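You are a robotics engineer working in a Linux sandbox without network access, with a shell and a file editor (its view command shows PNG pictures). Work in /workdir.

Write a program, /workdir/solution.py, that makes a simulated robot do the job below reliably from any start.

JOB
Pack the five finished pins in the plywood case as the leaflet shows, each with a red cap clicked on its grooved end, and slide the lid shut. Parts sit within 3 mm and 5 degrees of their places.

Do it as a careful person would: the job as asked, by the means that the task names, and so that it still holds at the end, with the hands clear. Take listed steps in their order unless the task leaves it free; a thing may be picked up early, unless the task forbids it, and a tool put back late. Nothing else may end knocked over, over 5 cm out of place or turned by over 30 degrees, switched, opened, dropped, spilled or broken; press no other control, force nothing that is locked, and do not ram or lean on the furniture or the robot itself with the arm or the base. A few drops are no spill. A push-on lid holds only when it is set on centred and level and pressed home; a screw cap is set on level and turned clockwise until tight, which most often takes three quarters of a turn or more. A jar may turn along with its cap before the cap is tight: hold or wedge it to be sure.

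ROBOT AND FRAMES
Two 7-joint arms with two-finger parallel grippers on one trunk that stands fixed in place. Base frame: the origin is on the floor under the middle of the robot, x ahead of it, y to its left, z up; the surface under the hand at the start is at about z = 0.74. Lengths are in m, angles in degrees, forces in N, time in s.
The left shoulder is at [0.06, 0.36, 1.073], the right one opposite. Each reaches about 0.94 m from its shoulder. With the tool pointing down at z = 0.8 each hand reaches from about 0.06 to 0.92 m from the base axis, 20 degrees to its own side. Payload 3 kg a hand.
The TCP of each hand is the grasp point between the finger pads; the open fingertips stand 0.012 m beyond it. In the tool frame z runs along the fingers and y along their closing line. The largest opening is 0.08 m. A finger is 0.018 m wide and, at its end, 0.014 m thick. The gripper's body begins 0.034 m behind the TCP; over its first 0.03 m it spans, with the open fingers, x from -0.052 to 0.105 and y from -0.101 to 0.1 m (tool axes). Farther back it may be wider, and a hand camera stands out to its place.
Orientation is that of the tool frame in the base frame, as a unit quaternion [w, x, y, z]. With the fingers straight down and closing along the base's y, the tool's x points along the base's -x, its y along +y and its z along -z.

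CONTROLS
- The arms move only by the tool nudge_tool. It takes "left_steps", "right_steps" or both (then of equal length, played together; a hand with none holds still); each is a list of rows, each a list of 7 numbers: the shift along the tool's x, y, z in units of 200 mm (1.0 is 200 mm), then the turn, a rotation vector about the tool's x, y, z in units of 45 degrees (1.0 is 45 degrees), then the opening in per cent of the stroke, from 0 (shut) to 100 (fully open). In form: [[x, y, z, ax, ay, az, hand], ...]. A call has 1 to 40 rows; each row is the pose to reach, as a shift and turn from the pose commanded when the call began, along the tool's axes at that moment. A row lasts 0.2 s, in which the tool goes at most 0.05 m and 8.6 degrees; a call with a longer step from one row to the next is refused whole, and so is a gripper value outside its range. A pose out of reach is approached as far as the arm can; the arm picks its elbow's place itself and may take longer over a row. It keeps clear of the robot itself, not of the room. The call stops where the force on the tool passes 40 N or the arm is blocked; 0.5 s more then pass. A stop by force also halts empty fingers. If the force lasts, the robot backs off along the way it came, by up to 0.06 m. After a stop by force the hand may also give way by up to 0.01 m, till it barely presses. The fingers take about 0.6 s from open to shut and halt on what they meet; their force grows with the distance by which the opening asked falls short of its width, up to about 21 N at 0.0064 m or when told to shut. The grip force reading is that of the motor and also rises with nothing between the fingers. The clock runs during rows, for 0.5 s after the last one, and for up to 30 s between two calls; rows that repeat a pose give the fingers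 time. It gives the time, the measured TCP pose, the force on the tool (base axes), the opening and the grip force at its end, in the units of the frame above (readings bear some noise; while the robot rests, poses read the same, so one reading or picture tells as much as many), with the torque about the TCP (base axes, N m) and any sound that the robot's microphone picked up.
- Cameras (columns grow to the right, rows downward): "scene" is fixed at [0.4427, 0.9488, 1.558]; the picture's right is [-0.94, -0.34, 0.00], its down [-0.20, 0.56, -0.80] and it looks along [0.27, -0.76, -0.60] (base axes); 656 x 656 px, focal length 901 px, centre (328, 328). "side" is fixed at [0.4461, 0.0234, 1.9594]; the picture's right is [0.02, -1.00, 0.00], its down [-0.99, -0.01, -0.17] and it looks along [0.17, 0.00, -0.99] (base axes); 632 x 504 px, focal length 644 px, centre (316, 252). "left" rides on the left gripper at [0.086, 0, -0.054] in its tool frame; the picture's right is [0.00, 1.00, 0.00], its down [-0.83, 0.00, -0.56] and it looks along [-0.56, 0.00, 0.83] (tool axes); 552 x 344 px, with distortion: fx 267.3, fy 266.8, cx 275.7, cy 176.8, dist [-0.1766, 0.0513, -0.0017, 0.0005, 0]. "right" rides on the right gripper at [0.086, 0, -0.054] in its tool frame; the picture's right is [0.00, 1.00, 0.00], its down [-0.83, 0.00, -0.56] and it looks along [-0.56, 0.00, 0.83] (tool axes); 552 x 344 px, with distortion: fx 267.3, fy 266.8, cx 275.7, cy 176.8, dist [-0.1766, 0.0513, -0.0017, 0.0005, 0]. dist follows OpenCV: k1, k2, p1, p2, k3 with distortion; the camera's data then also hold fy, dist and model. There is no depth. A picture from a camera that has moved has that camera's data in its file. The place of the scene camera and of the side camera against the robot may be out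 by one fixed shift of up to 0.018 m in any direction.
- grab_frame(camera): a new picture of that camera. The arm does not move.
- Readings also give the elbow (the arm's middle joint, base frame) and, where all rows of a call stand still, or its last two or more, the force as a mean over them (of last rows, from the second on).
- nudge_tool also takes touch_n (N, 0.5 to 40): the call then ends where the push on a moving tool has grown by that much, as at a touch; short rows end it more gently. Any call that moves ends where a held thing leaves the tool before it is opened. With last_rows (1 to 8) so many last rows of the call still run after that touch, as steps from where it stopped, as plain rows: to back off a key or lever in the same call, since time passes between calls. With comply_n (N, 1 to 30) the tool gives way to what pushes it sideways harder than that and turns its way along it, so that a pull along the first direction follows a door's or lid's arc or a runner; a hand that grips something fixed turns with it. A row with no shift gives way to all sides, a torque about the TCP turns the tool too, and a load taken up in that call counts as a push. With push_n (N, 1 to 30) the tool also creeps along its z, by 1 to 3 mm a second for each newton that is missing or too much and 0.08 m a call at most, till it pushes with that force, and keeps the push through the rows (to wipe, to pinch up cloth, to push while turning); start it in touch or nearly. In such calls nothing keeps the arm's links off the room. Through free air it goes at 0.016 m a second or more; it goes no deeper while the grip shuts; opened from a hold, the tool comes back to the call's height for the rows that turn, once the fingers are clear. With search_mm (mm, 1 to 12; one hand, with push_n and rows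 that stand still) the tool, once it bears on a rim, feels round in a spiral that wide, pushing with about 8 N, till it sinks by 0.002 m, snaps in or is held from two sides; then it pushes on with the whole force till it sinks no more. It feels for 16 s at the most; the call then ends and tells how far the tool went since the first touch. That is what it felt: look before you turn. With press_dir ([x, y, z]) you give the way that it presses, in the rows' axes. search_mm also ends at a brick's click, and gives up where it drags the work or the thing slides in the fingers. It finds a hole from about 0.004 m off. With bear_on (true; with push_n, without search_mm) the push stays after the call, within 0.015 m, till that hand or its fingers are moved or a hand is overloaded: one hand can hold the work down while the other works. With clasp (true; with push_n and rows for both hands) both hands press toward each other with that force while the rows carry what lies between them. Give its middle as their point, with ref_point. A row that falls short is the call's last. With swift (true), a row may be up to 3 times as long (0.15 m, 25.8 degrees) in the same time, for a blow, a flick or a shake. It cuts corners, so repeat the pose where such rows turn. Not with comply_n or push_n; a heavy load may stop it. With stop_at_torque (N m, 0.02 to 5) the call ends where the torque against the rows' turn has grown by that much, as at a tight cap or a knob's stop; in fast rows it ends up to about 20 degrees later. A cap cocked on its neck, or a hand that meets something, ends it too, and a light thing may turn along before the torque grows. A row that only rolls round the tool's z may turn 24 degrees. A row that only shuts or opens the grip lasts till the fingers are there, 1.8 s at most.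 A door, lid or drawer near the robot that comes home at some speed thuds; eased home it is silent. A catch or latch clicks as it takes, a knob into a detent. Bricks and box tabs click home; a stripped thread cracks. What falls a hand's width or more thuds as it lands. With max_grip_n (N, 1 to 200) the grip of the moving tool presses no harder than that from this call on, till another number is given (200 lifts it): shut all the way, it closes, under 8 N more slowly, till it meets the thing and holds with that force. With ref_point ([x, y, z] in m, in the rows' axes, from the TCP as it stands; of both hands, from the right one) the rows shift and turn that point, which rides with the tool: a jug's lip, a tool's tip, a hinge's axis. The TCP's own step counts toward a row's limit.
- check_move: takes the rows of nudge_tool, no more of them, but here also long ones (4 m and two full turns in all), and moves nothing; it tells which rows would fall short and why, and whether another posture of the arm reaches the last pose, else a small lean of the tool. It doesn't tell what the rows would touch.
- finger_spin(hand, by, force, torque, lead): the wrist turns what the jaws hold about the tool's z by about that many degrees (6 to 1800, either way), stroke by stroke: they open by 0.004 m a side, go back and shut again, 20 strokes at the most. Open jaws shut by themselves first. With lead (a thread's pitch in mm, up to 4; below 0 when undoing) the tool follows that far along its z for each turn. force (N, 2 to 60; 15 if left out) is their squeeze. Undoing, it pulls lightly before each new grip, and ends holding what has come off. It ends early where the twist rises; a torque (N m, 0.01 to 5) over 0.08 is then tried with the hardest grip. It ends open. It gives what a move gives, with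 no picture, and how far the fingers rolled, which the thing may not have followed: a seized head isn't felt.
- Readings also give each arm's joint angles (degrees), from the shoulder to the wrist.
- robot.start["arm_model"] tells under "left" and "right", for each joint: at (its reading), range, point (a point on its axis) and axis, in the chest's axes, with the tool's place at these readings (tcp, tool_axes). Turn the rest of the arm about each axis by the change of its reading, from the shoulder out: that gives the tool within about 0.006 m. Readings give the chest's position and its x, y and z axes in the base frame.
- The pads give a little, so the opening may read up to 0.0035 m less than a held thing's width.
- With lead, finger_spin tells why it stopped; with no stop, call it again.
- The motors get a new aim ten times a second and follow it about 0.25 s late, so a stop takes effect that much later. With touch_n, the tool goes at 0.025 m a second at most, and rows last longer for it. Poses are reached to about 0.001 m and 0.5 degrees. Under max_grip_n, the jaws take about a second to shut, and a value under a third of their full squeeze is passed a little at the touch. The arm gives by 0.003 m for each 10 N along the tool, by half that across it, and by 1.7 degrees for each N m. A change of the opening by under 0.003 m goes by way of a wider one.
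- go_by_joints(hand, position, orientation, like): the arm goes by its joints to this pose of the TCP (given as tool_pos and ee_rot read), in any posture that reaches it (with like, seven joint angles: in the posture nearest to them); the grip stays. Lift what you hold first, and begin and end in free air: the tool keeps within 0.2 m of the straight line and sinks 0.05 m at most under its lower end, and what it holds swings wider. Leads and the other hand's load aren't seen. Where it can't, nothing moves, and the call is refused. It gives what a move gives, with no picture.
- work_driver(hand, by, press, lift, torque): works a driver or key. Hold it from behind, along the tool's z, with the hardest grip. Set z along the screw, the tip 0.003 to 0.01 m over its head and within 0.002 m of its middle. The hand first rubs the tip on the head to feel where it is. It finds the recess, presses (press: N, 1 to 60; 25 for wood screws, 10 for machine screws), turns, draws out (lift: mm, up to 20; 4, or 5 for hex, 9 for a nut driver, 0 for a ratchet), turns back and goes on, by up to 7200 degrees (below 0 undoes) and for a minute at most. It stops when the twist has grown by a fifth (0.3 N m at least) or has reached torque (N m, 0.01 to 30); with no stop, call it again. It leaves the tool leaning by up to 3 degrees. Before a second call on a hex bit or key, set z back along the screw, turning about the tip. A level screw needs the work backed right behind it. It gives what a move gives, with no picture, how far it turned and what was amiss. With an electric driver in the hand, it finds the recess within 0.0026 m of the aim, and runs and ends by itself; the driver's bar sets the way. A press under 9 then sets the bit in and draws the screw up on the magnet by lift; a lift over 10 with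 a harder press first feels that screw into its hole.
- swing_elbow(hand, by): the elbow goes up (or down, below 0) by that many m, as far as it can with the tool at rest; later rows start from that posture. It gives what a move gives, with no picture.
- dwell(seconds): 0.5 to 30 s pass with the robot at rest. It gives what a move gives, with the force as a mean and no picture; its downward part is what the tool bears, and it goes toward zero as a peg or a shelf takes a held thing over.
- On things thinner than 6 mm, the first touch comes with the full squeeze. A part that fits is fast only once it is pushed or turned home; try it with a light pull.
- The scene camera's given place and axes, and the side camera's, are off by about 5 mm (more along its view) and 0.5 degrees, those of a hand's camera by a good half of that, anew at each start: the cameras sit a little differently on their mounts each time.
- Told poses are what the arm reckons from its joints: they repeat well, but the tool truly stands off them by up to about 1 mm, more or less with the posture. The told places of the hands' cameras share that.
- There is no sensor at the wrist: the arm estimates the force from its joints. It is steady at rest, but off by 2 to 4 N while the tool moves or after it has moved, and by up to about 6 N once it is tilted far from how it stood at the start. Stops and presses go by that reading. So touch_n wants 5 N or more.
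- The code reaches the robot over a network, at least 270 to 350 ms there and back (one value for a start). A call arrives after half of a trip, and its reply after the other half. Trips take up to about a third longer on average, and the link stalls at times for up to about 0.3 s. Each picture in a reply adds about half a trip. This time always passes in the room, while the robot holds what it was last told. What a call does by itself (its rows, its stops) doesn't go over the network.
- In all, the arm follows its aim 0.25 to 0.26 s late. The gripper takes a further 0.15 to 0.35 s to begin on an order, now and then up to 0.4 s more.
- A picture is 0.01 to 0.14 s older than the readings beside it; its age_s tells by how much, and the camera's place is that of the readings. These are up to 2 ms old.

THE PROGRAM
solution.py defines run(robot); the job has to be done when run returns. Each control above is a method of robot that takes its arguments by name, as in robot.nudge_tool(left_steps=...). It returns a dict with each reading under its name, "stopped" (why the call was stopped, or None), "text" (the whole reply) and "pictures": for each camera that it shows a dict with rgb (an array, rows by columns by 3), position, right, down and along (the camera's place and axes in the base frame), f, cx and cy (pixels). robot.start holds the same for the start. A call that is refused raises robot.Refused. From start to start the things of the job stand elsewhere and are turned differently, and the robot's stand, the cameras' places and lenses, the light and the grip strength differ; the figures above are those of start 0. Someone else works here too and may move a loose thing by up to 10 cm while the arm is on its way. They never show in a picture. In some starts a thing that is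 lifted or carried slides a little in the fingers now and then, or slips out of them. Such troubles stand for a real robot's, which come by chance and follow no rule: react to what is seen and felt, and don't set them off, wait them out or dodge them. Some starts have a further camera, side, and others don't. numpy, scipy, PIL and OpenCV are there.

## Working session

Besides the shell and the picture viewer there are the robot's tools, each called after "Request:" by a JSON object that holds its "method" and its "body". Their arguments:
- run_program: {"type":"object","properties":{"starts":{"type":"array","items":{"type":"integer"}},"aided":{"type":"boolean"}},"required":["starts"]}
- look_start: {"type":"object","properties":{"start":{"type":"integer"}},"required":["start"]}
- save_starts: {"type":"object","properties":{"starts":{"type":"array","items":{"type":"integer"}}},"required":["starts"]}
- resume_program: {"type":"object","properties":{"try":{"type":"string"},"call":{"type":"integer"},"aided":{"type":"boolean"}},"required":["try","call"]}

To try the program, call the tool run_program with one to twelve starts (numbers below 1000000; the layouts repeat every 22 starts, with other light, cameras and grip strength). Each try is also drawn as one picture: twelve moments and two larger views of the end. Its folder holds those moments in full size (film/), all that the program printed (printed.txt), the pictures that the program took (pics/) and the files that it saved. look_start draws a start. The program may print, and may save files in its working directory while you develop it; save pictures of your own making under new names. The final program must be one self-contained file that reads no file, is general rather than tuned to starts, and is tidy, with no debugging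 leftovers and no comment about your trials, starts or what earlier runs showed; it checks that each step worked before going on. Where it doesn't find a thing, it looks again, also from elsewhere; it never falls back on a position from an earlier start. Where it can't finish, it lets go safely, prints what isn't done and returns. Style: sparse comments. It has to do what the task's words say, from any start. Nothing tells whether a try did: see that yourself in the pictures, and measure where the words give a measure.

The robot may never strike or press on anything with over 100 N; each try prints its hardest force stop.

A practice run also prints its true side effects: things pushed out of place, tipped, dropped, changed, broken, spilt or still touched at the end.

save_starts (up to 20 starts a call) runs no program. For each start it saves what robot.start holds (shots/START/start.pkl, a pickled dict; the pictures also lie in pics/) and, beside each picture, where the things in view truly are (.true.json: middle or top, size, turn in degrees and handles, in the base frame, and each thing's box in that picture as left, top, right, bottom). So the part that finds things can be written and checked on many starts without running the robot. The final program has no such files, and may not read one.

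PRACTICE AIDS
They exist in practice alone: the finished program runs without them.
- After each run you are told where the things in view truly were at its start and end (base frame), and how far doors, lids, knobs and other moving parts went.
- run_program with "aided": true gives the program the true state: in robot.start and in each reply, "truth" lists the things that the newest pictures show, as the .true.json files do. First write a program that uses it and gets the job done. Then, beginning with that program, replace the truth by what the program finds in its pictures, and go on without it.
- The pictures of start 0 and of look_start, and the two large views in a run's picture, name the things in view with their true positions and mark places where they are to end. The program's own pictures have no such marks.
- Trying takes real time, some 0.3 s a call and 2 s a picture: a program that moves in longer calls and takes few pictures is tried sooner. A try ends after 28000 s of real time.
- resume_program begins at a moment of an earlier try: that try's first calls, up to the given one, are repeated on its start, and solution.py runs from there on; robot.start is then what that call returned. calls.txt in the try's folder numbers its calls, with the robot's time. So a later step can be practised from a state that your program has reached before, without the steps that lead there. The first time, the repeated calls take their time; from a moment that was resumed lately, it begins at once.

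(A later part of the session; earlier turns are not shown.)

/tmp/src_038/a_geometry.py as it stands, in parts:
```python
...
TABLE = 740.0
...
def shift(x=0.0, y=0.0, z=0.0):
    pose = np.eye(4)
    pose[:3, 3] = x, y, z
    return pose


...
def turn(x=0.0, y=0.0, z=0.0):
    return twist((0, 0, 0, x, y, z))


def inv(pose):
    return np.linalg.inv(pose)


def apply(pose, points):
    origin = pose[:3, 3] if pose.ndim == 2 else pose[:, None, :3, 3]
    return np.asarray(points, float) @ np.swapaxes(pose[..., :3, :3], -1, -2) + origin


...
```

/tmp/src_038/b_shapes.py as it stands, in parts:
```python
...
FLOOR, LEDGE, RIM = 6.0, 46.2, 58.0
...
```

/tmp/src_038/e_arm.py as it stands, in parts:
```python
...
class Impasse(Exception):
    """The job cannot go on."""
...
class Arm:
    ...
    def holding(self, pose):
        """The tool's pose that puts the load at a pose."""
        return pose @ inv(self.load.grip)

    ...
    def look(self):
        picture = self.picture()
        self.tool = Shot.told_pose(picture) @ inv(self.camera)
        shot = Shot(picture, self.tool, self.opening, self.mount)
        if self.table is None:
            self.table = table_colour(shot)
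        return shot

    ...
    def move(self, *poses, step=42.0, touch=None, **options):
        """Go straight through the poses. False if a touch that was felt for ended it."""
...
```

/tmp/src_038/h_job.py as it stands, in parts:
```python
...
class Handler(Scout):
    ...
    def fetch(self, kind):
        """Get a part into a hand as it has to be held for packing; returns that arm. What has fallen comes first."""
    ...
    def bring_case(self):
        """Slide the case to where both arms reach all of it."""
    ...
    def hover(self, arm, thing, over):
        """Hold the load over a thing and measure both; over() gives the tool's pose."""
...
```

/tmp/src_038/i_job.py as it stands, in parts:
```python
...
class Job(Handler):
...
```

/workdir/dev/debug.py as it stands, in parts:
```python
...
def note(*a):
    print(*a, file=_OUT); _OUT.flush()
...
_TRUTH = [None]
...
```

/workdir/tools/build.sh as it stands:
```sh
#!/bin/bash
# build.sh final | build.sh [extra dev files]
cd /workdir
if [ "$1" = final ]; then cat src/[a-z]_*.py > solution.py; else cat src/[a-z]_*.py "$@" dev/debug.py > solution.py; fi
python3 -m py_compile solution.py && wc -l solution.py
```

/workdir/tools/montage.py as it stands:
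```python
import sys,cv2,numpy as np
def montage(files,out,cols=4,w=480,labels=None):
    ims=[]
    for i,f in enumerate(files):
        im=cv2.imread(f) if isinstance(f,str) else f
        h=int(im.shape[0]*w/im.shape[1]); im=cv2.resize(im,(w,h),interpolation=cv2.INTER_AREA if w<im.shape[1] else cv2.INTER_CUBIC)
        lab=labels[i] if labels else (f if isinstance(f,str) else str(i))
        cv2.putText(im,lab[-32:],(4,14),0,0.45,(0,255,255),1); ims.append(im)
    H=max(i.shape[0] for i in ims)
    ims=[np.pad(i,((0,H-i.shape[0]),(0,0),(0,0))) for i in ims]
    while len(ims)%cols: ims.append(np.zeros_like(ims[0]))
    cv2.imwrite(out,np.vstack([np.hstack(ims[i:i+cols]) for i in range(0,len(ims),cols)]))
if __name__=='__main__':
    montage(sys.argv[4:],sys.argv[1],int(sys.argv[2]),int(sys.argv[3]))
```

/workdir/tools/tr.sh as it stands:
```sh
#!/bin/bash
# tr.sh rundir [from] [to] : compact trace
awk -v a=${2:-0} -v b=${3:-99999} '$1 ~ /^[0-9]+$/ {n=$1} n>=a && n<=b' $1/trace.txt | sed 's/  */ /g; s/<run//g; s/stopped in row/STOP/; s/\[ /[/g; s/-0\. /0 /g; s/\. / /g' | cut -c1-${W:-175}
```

View /workdir/view/a.png

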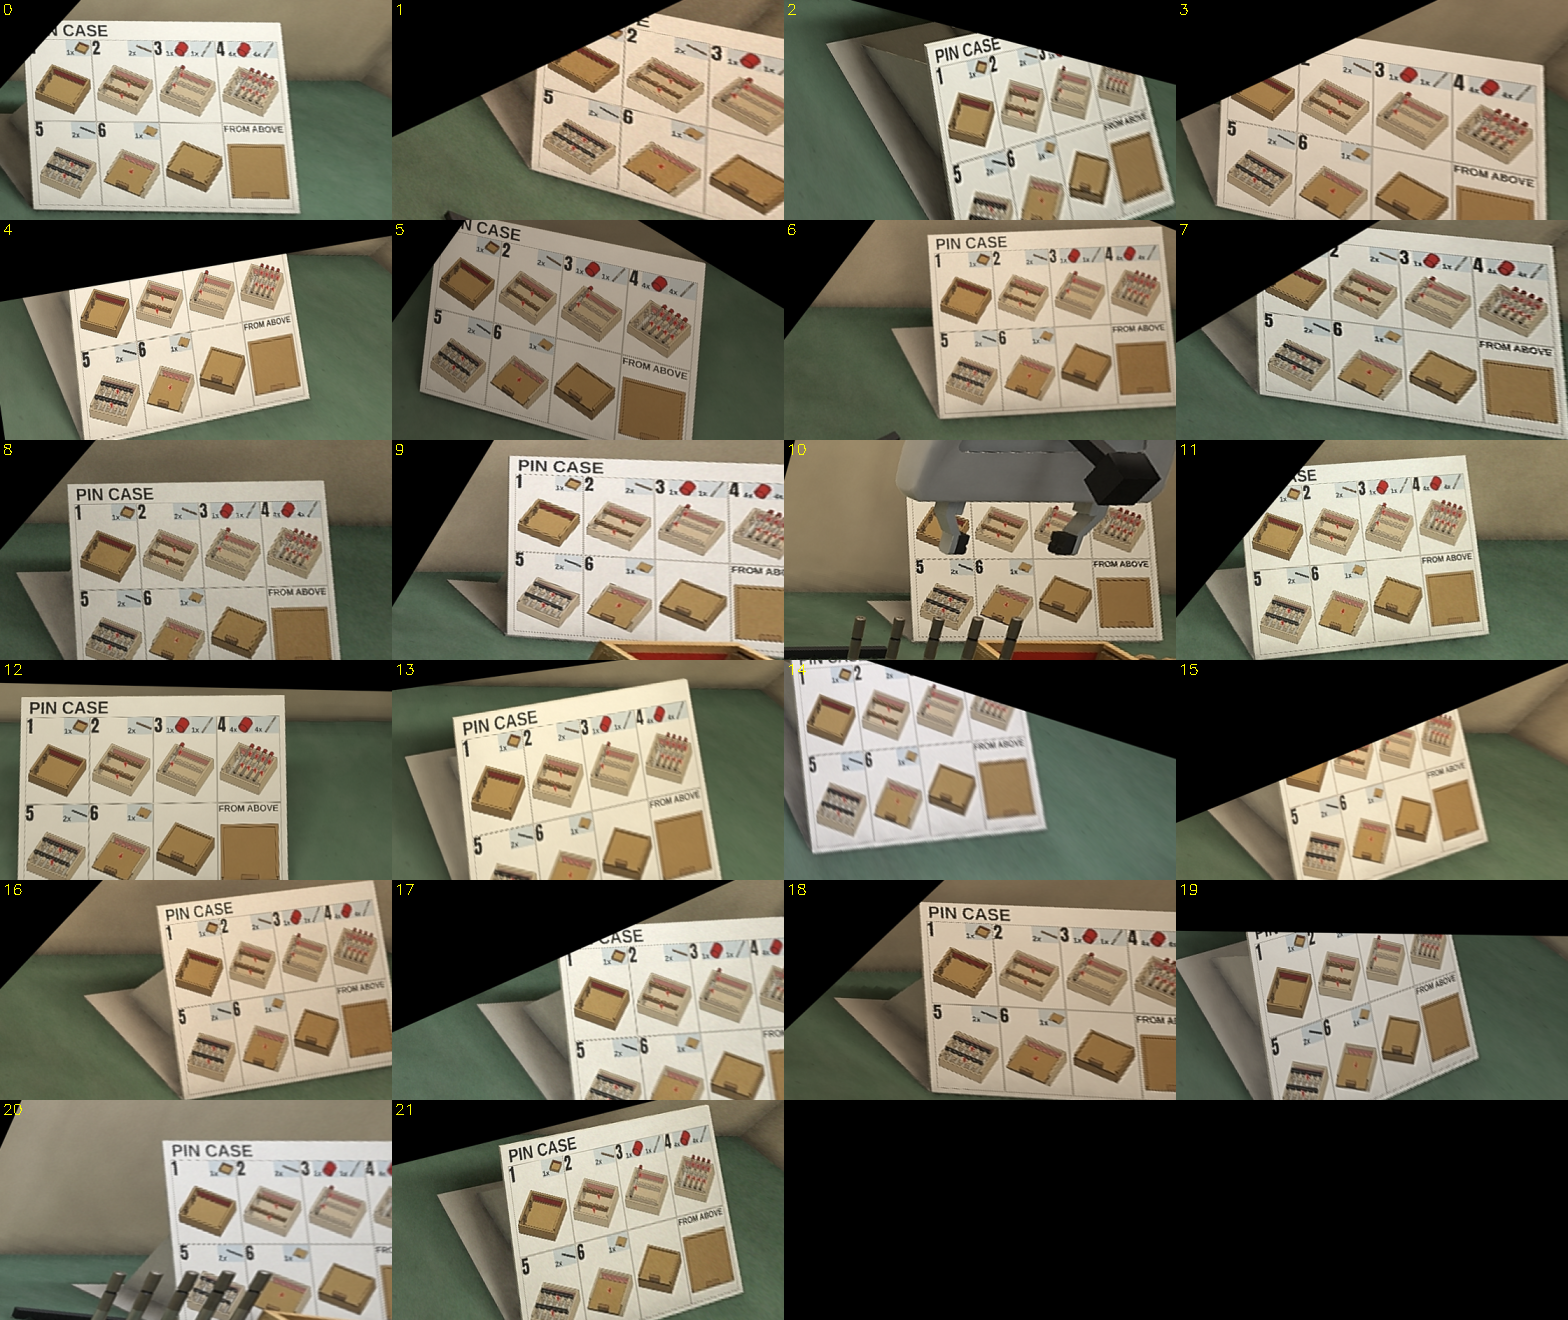

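```bash
cd /workdir; cat tools/see.py; K=1 C=2 ./py tools/see.py 039_start224 362 371 375 379 && cp view/a.png view/b.png; RAW=1 K=1 C=2 ./py tools/see.py 039_start224 362 371 375 379; python3 tools/montage.py view/a.png 1 1104 view/b.png view/a.png
```

```text
from dev import *
ims=[]; k=int(os.environ.get('K',2))
for a in sys.argv[1:]:
    if not a.isdigit(): E={e['n']:e for e in run_shots('/workdir/runs/'+a)}; name=a; continue
    n=int(a); e=E[min(E,key=lambda m:abs(m-n))]; s=shot_of(e)
    im=draw(s,[] if os.environ.get('RAW') else [Thing(*f) for f in e['fits']],k); cv2.putText(im,name+' '+str(e['n']),(5,20),0,0.6,(0,255,255),2); ims.append(im)
tile(ims,'/workdir/view/a.png',int(os.environ.get('C',2)))
```

View /workdir/view/a.png

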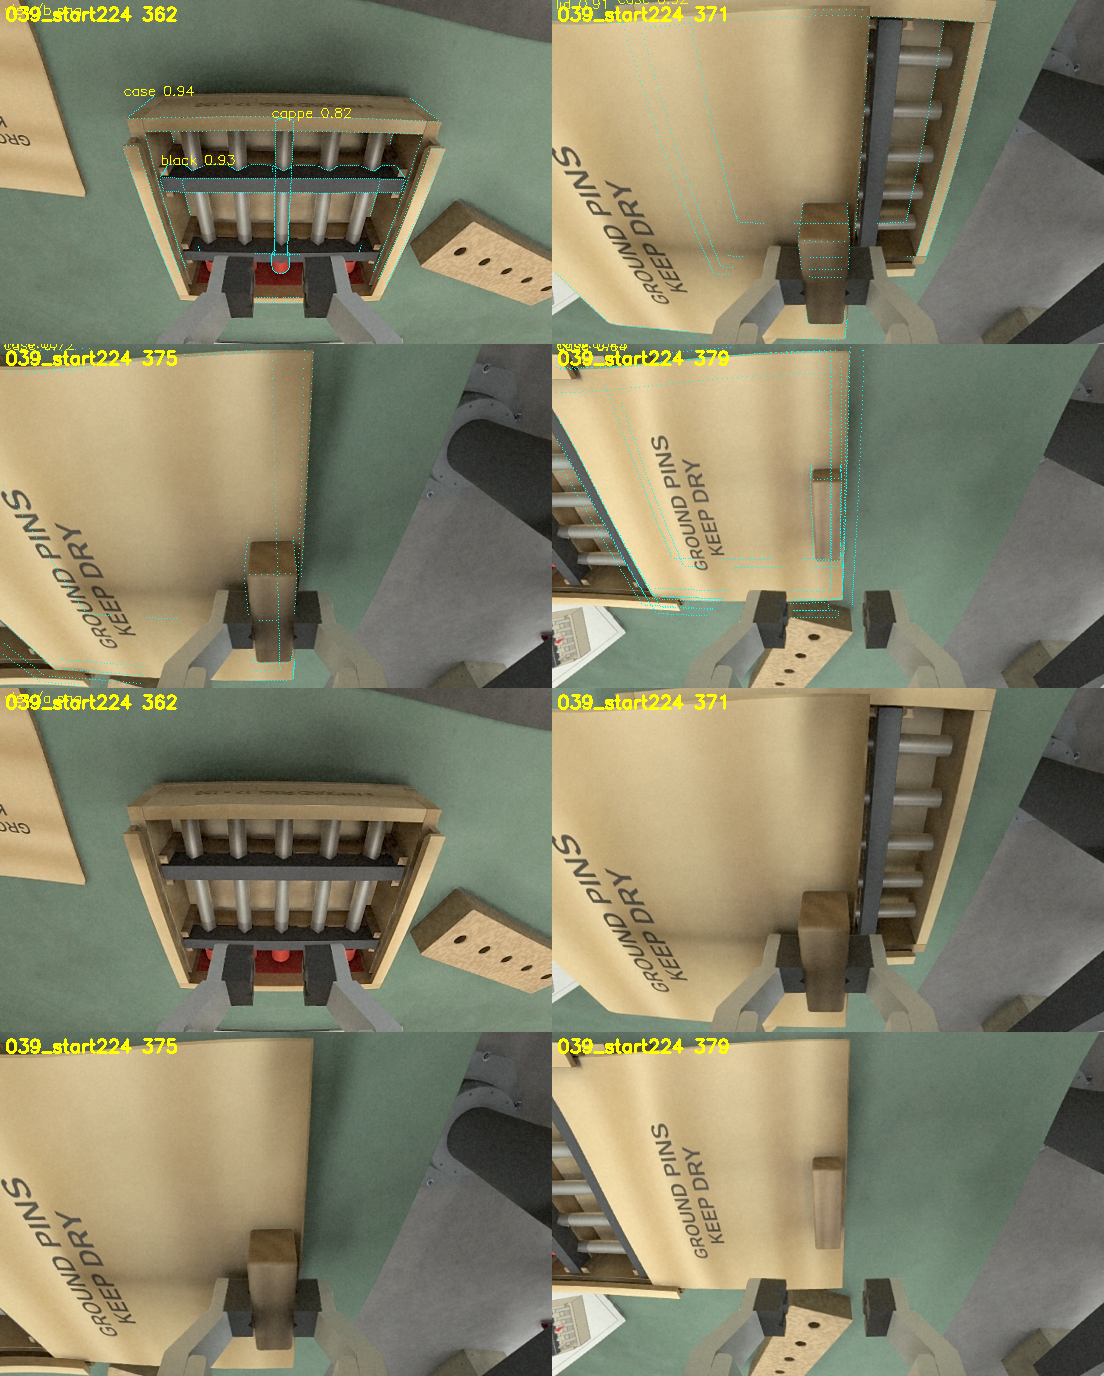

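```bash
cd /workdir; cat tools/snap.py; cat dev/x_ins.py; tail -25 runs/039_start224/calls.txt | cut -c1-200; cat src/d_search.py
```

```text
# snap.py RUN n -> dev/x_resume.py
import pickle,sys
S=pickle.load(open('/workdir/runs/%s/snap.pkl'%sys.argv[1],'rb'))
if len(sys.argv)<3: print([(n,len(s['packed'])) for n,s in S.items()])
else: open('/workdir/dev/x_resume.py','w').write('\nRESUME = %r\n'%pickle.dumps(S[int(sys.argv[2])]))

def _truth(case):
    T = _TRUTH[0]; c = [o for o in T if 'case' in o['name']][0]
    P = shift(*1000 * np.array(c['centre'][:2]), TABLE) @ turn(z=c['yaw'] + 90)
    return [(*apply(inv(P), 1000 * np.array(o['centre'])).round(1).tolist(), o['tilt'], round((o['yaw'] - c['yaw'] + 90) % 180 - 90)) for o in T if 'black' in o['name'] and abs(apply(inv(P), 1000 * np.array(o['centre']))[0] - _SLOT[0]) < 20]
_SLOT = [0]
_lower = Job.lower_comb
def _lw(self, arm, case, part):
    p = _lower(self, arm, Thing('case', case.pose @ shift(*_OFF[0])), part); st = bool(arm.stopped); arm.look()
    note('   TRY', _TAG[0], 'proud %.1f' % p, st, _truth(None)); _OFF[0] = (0, 0)
    return p
Job.lower_comb = _lw; _OFF = [(0, 0)]; _TAG = ['']
def _work(self):
    for place, k, v, off in TESTS:
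      part = SEATING[k]; _SLOT[0] = part.pose[0, 3]; _OFF[0] = off; _TAG[0] = (k, v, off); globals().get('_V', [0])[0] = v
      try:
        self.account(); case = self.bench.one('case')
        if place and not self.bench.all('black comb'):
            arm = self.right; self.grasp(arm, case); case.pose = on_table(*place); arm.move(raised(arm.holding(case.pose), 0.5), step=12)
            arm.let_go(20); arm.move(case.pose @ across(arm, -30, 0, 130)); self.bench.confirm(arm, case, 12); note('   PLACE', place)
        if self.bench.all('black comb'): part = [p for p in SEATING[7:9] if p not in self.bench.packed][0]; _SLOT[0] = part.pose[0, 3]; _TAG[0] = (SEATING.index(part), v, off)
        if part in self.bench.packed:
            self.bench.packed.remove(part); self.bench.loose.append(Thing(part.kind, self.bench.one('case').pose @ part.pose))
        before = self.bring_case().pose
        try: self.pack_comb(part)
        finally: note('   REP after', _truth(None), 'case', untwist(inv(before) @ self.bench.one('case').pose)[[0, 1, 5]])
      except Setback as s:
        print('SETBACK', s); self.draw_back()
        if s.doubted: self.doubt(s.doubted)
        self.empty_hands()
    raise Impasse('test')
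Job.work = _work
358 816.9 s nudge_tool
359 818.7 s nudge_tool
360 820.8 s nudge_tool
361 824.9 s nudge_tool
362 825.3 s grab_frame
363 831.7 s nudge_tool
364 835.9 s nudge_tool
365 836.3 s grab_frame
366 838.0 s nudge_tool
367 840.0 s nudge_tool
368 841.5 s nudge_tool
369 843.4 s nudge_tool
370 846.9 s nudge_tool
371 847.2 s grab_frame
372 852.2 s nudge_tool
373 854.0 s nudge_tool
374 861.7 s nudge_tool
375 862.1 s grab_frame
376 866.8 s nudge_tool
377 869.4 s nudge_tool
378 871.6 s nudge_tool
379 871.9 s grab_frame
380 874.2 s nudge_tool
381 875.8 s nudge_tool
382 877.5 s nudge_tool
# ---------------------------------------------------------------- finding things that stand on the table

def table_colour(shot):
    points = grid(np.arange(550, 980, 10), np.arange(-450, 450, 10), [TABLE]).reshape(-1, 3)
    colours = sample(shot.log, shot.project(points[shot.sees(points)]))
    redness = colours[:, 0] - colours[:, 1]
    return np.median(colours[redness <= np.percentile(redness, 60)], axis=0)


def ramp(values, low, high):
    return ((values - low) / (high - low)).clip(0, 1)


def tinted(shot, table, tint):
    """From 0 to 1: how far each pixel has that tint against the table's colour; 0.5 behind the fingers."""
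    r, g, b = np.moveaxis(shot.log - table, -1, 0)
    red = ramp(r - g, 0.55, 0.75)
    image = {'red': red, 'wood': ramp(r - b, 0.25, 0.42) * (1 - red),
             'black': ramp(b - g + (r - g) / 2, 0.07, 0.17) * ramp(-g, -0.35, -0.1) * (1 - red)}[tint]
    return shot.cover_fingers(np.ascontiguousarray(image, np.float32), 0.5)


def rectangles(shot, image, size, middle, radius, yaws):
    """Poses at which a box of that size on the table would show as a patch of the image, best first."""
    n = int((radius + np.hypot(size[0], size[1]) / 2 + 12) / 2)
    axis = 2.0 * np.arange(-n, n + 1)
    levels = [sample(image, shot.project(grid(middle[0] + axis, middle[1] + axis, [TABLE + z])[:, :, 0]), outside=0.5)
              for z in (0, size[2])]
    found = []
    for yaw in yaws:
        c, s = np.cos(np.radians(yaw)), np.sin(np.radians(yaw))
        warp = np.array([[c, s, n * (1 - c - s)], [-s, c, n * (1 - c + s)]])
        turned = [cv2.warpAffine(level, warp, level.shape, flags=cv2.WARP_INVERSE_MAP | 1) for level in levels]
        sides = []
        for k in (0, 1):
            window = (3, 2 * int(0.22 * size[1 - k]) + 1)[::2 * k - 1]
            strip = np.minimum(*[cv2.blur(level, window) for level in turned])
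            inner, outer = round(size[k] / 4 - 2), round(size[k] / 4 + 2.5)
            sides += [np.roll(strip, way * inner, k) - np.roll(strip, way * outer, k) for way in (-1, 1)]
        merit = 0.7 * np.mean(sides, 0) + 0.3 * np.min(sides, 0)
        for i, j in np.argwhere((merit > 0.27) & (merit >= cv2.dilate(merit, np.ones((7, 7))))):
            x, y = c * axis[i] - s * axis[j], s * axis[i] + c * axis[j]
            if np.hypot(x, y) < radius:
                found.append((merit[i, j], middle[0] + x, middle[1] + y, yaw))
    poses = []
    for _, x, y, yaw in sorted(found, reverse=True):
        if not any(covers(pose, size, (x, y, TABLE), 6) for pose in poses):
            poses.append(on_table(x, y, yaw))
    return poses


def covers(pose, size, points, margin):
    """Whether any of the points lies over a footprint grown by the margin."""
    return bool((np.abs(apply(inv(pose), points)[..., :2]) < np.array(size[:2]) / 2 + margin).all(-1).any())


Search = namedtuple('Search', 'tint size yaws least')
SEARCHES = {
    'case': Search('wood', (176, 190, 50), range(-56, 57, 4), 0.6),
    'lid': Search('wood', (167, 179, 4), range(-60, 61, 4), 0.65),
    'block': Search('wood', (70, 230, 32), range(-60, 61, 4), 0.6),
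    'beech comb': Search('wood', (12, 169, 15), range(-90, 90, 3), 0.55),
    'black comb': Search('black', (12, 169, 17), range(-90, 90, 3), 0.58),
    'cap': Search('red', (15, 15, 18), (0,), 0.75),
    'capped pin': Search('red', None, None, 0.55),
}
ON_TABLE = (6, 6, 0, 0, 0, 4)


def find(shot, table, kind, middle, radius, others=()):
    """The things of a kind that stand on the table within the radius, best first."""
    search, found = SEARCHES[kind], []
    spans = (3, 3, 0, 0, 0, 0) if kind == 'cap' else (4, 5, 0, 0, 0, 2)
    give = ON_TABLE if kind != 'cap' else (6, 6, 0, 0, 0, 0)
    for guess in rectangles(shot, tinted(shot, table, search.tint), search.size, middle, radius, search.yaws)[:9]:
        place = guess[:3, 3]
        if not (500 < place[0] < 1000) or any(covers(t.pose, t.shape.size, place, 3) for t in [*others, *found]):
            continue
        if shot.sees(apply(guess, SHAPES[kind].cloud), others).mean() < 0.6:
            continue
        thing = fit([shot], kind, guess, give, spans, others=others)
        if thing.score > search.least:
            found.append(thing)
    return sorted(found, key=lambda thing: -thing.score)
```

```bash
cd /workdir; ./py tools/snap.py 039_start224 362; cat > dev/x_lid.py <<'EOF'

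def _lt(arm, tag):
    arm.look(); T = _TRUTH[0]
    c = [o for o in T if 'case' in o['name']]; l = [o for o in T if 'lid' in o['name']][0]
    if not c: return note('   LID', tag, 'no case', l['centre'])
    c = c[0]; P = shift(*1000 * np.array(c['centre'][:2]), TABLE) @ turn(z=c['yaw'] + 90)
    note('   LID', tag, 'case', (1000 * np.array(c['centre'])).round(1), c['yaw'], c['tilt'], 'lid', apply(inv(P), 1000 * np.array(l['centre'])) + [83.5, 0, -58.2], 'yaw', l['yaw'] - c['yaw'], 'tilt', l['tilt'],
         'black', [apply(inv(P), 1000 * np.array(o['centre'])).round(1).tolist() for o in T if 'black' in o['name']])
def _shut(self, part):
    case, bench = self.bring_case(), self.bench
    arm = self.fetch('lid')
    def by_nose(x, height, dip=0.0):
        return arm.holding(case.pose @ shift(x, 0, LEDGE + height) @ turn(y=dip) @ shift(x=-83.5))
    self.hover(arm, case, lambda: by_nose(150, 60))
    _lt(arm, 'hover'); note(_TRUTH[0][0])
    arm.move(by_nose(-83, 40), by_nose(-83, 10, 2))
    _lt(arm, 'over')
    arm.move(by_nose(-83, -1, 2), step=4)
    _lt(arm, 'down')
    for p in [(-68, -0.5, 2), (-55, 0.5), (-50, .5), (-45, .5), (-40, .5), (-30, .5), (-20, .5), (0, .5)]:
        arm.move(by_nose(*p), step=5, touch=20)
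        _lt(arm, p)
    raise Impasse('test')
Job.shut_lid = _shut
Job.finish = lambda self: None
EOF
tools/build.sh dev/x_resume.py dev/x_lid.py
```

```text
2036 solution.py
```

Request:
{"method": "resume_program", "body": {"try": "039_start224", "call": 362, "aided": true}}

```text
start 224: the program ran to its end; ended at 871 s after 31 calls; force stops 0; side effects: case lid is still touched; picture: runs/040_start224/film.png
truly, at the start (base frame, m): plywood case middle [0.78, -0.031, 0.769], turned -86.0 degrees; beech comb middle [0.798, -0.233, 0.75], turned -91.0 degrees; black comb middle [0.839, 0.193, 0.748], turned -93.0 degrees; beech comb middle [0.898, -0.234, 0.75], turned -61.0 degrees; black comb middle [0.895, 0.17, 0.748], turned -73.0 degrees; finished steel pin middle [0.77, 0.309, 0.823], turned -110.0 degrees; finished steel pin middle [0.755, 0.266, 0.823], turned -110.0 degrees; finished steel pin middle [0.739, 0.224, 0.823], turned -110.0 degrees; finished steel pin middle [0.724, 0.182, 0.823], turned -110.0 degrees; finished steel pin middle [0.708, 0.14, 0.823], turned -110.0 degrees; sliding plywood lid middle [0.626, -0.323, 0.752], turned -89.0 degrees; red end cap middle [0.557, 0.293, 0.749], turned -71.0 degrees; red end cap middle [0.576, 0.201, 0.749], turned -93.0 degrees; red end cap middle [0.605, 0.282, 0.749], turned -57.0 degrees; red end cap middle [0.633, 0.223, 0.749], turned -91.0 degrees; red end cap middle [0.613, 0.095, 0.749], turned -56.0 degrees
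truly, at the end (base frame, m): plywood case middle [0.717, -0.041, 0.769], turned -83.0 degrees; beech comb middle [0.755, -0.036, 0.756], turned -83.0 degrees; black comb middle [0.755, -0.036, 0.775], turned 97.0 degrees; beech comb middle [0.679, -0.045, 0.756], turned 97.0 degrees; black comb middle [0.679, -0.045, 0.775], turned -83.0 degrees; finished steel pin middle [0.706, 0.023, 0.766], turned -83.0 degrees; finished steel pin middle [0.723, -0.104, 0.766], turned -83.0 degrees; finished steel pin middle [0.71, -0.009, 0.766], turned -83.0 degrees; finished steel pin middle [0.718, -0.073, 0.766], turned -83.0 degrees; finished steel pin middle [0.713, -0.041, 0.766], turned -83.0 degrees; sliding plywood lid middle [0.595, -0.057, 0.797], turned -83.0 degrees; red end cap middle [0.779, 0.0, 0.766], turned -83.0 degrees; red end cap middle [0.775, 0.031, 0.766], turned -83.0 degrees; red end cap middle [0.787, -0.064, 0.766], turned -83.0 degrees; red end cap middle [0.791, -0.096, 0.766], turned -83.0 degrees; red end cap middle [0.782, -0.032, 0.766], turned 97.0 degrees
[392] Not done, as test. Still to go in: 1 x lid.
```

```bash
cd /workdir; W=260 tools/tr.sh runs/040_start224 369 400 | grep -v LOOK
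```

```text
369 842.9 r lift<take<tackle [554.4 -323.7 59.6] yaw 91.3 [0 0.2] w 15.6 F [1.1 -1 -1.2] q 9 22 -4 137 4 21 -90 
370 846.4 r travel<go<hover [672.8 -45.5 126.7] yaw 96.7 [0.1 0.2] w 15.6 F [0.6 0.8 -2.1] q 26 38 1 94 -1 48 -69 
 fit check_load<hover lid [744 -36.5 107 1.1 0.1 6.6] d [-0.3 -0.5 -0.3 0.2 -1 0.1] 0.91 ERR [0 1.3 0 ] tilt 0/1 yaw 0.6
 fit confirm<hover case [677.1 -45.4 0 0 0 7.3] d [-0.2 -0.3 0 0 0 0.3] 0.93 ERR [0.1 0.6 0 ] tilt 0/0 yaw 0.3
 LID hover case [677 -46 769.] -83.0 0 lid [151 -0.2 60.8] yaw 0.0 tilt 0 black [[38.3, 0.3, 35.0], [-37.2, 0.5, 35.0]]
{'name': 'plywood case', 'centre': [0.677, -0.046, 0.769], 'size': [0.19, 0.176, 0.058], 'yaw': -83.0, 'tilt': 0, 'foot_top_z': [0.74, 0.798]}
373 852.0 r run [441.7 -76.4 80.7] yaw 97.7 [-1.3 2 ] w 15.6 F [-0.3 -1 -1 ] q 34 17 3 140 -2 25 -60 
 LID over case [677 -46 769.] -83.0 0 lid [-82.8 -0.7 8.8] yaw 1.0 tilt 2 black [[38.3, 0.3, 35.0], [-37.2, 0.5, 35.0]]
375 854.4 r run [442.6 -75.7 71 ] yaw 97.1 [-1.1 1.2] w 15.6 F [-1.6 0.7 2.4] q 34 18 2 140 -2 23 -59 
 LID down case [677 -46 769.] -83.0 0 lid [-81.8 -0.9 0.8] yaw 0.0 tilt 1 black [[38.3, 0.3, 35.0], [-37.2, 0.5, 35.0]]
377 856.5 r run [456.2 -74.5 69.7] yaw 97.5 [-1.2 2 ] w 15.6 F [-1.5 -0.5 0.3] q 33 20 3 138 -2 25 -60 
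 LID (-68, -0.5, 2) case [678 -46 769.] -83.0 0 lid [-68.7 -0.5 0.8] yaw 0.0 tilt 0 black [[37.3, 0.5, 35.0], [-38.2, 0.7, 35.0]]
379 858.6 r run [468.2 -72.8 66.6] yaw 97.5 [-1.3 0.2] w 15.6 F [-0.9 -0.8 3.8] q 33 21 2 136 -4 24 -59 
 LID (-55, 0.5) case [678 -46 769.] -83.0 0 lid [-56.7 -0.9 -1.2] yaw 0.0 tilt 1 black [[37.3, 0.5, 35.0], [-38.2, 0.7, 35.0]]
381 860.4 r run [473.7 -71.9 66.1] yaw 97.2 [-1 -0.1] w 15.6 F [-3.3 1.5 0.8] q 33 22 2 136 -4 23 -60 
 LID (-50, 0.5) case [678 -46 769.] -83.0 0 lid [-50.6 -0.7 -1.2] yaw 0.0 tilt 1 black [[37.3, 0.5, 35.0], [-38.2, 0.7, 35.0]]
383 862.2 r run [478.1 -71.8 66.3] yaw 97.4 [-1.2 0 ] w 15.6 F [-5.5 0 4.3] q 33 22 1 135 -4 24 -60 
 LID (-45, 0.5) case [680 -45 769.] -83.0 0 lid [-48.7 -1.9 -1.2] yaw 0.0 tilt 1 black [[38.3, 0.3, 35.0], [-38.3, -0.3, 35.0]]
385 863.9 r run [484.2 -71 66.8] yaw 97.3 [-1.2 0.3] w 15.6 F [-1.4 -2.4 3.6] q 33 23 2 133 -3 25 -60 
 LID (-40, 0.5) case [682 -45 769.] -83.0 0 lid [-44.6 -1.4 -1.2] yaw 0.0 tilt 1 black [[38.3, 0.3, 35.0], [-38.3, -0.3, 35.0]]
387 865.8 r run [493 -69.4 66.6] yaw 97.4 [-1.1 0.2] w 15.6 F [-4.4 -0.9 4.5] q 32 24 2 132 -3 25 -61 
 LID (-30, 0.5) case [687 -44 769.] -83.0 0 lid [-40.5 -0.9 -1.2] yaw 0.0 tilt 1 black [[38.3, 0.3, 35.0], [-38.3, -0.3, 35.0]]
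389 867.8 r run [503.1 -68.1 66.6] yaw 97.4 [-1 -0.1] w 15.6 F [-4.3 -1.3 7.4] q 32 24 2 130 -3 26 -61 
 LID (-20, 0.5) case [697 -43 769.] -83.0 0 lid [-40.5 -0.9 -1.2] yaw 0.0 tilt 1 black [[38.3, 0.3, 35.0], [-38.3, -0.3, 35.0]]
391 870.2 r run [523.4 -65.5 66.5] yaw 97.3 [-1.1 0 ] w 15.6 F [-4.3 -0.6 7.1] q 32 27 0 126 -2 28 -63 
 LID (0, 0.5) case [717 -41 769.] -83.0 0 lid [-39.5 -1 -1.2] yaw 0.0 tilt 1 black [[38.3, 0.3, 35.0], [-38.2, 0.7, 35.0]]
##### Not done, as test Still to go in: 1 x lid.
```

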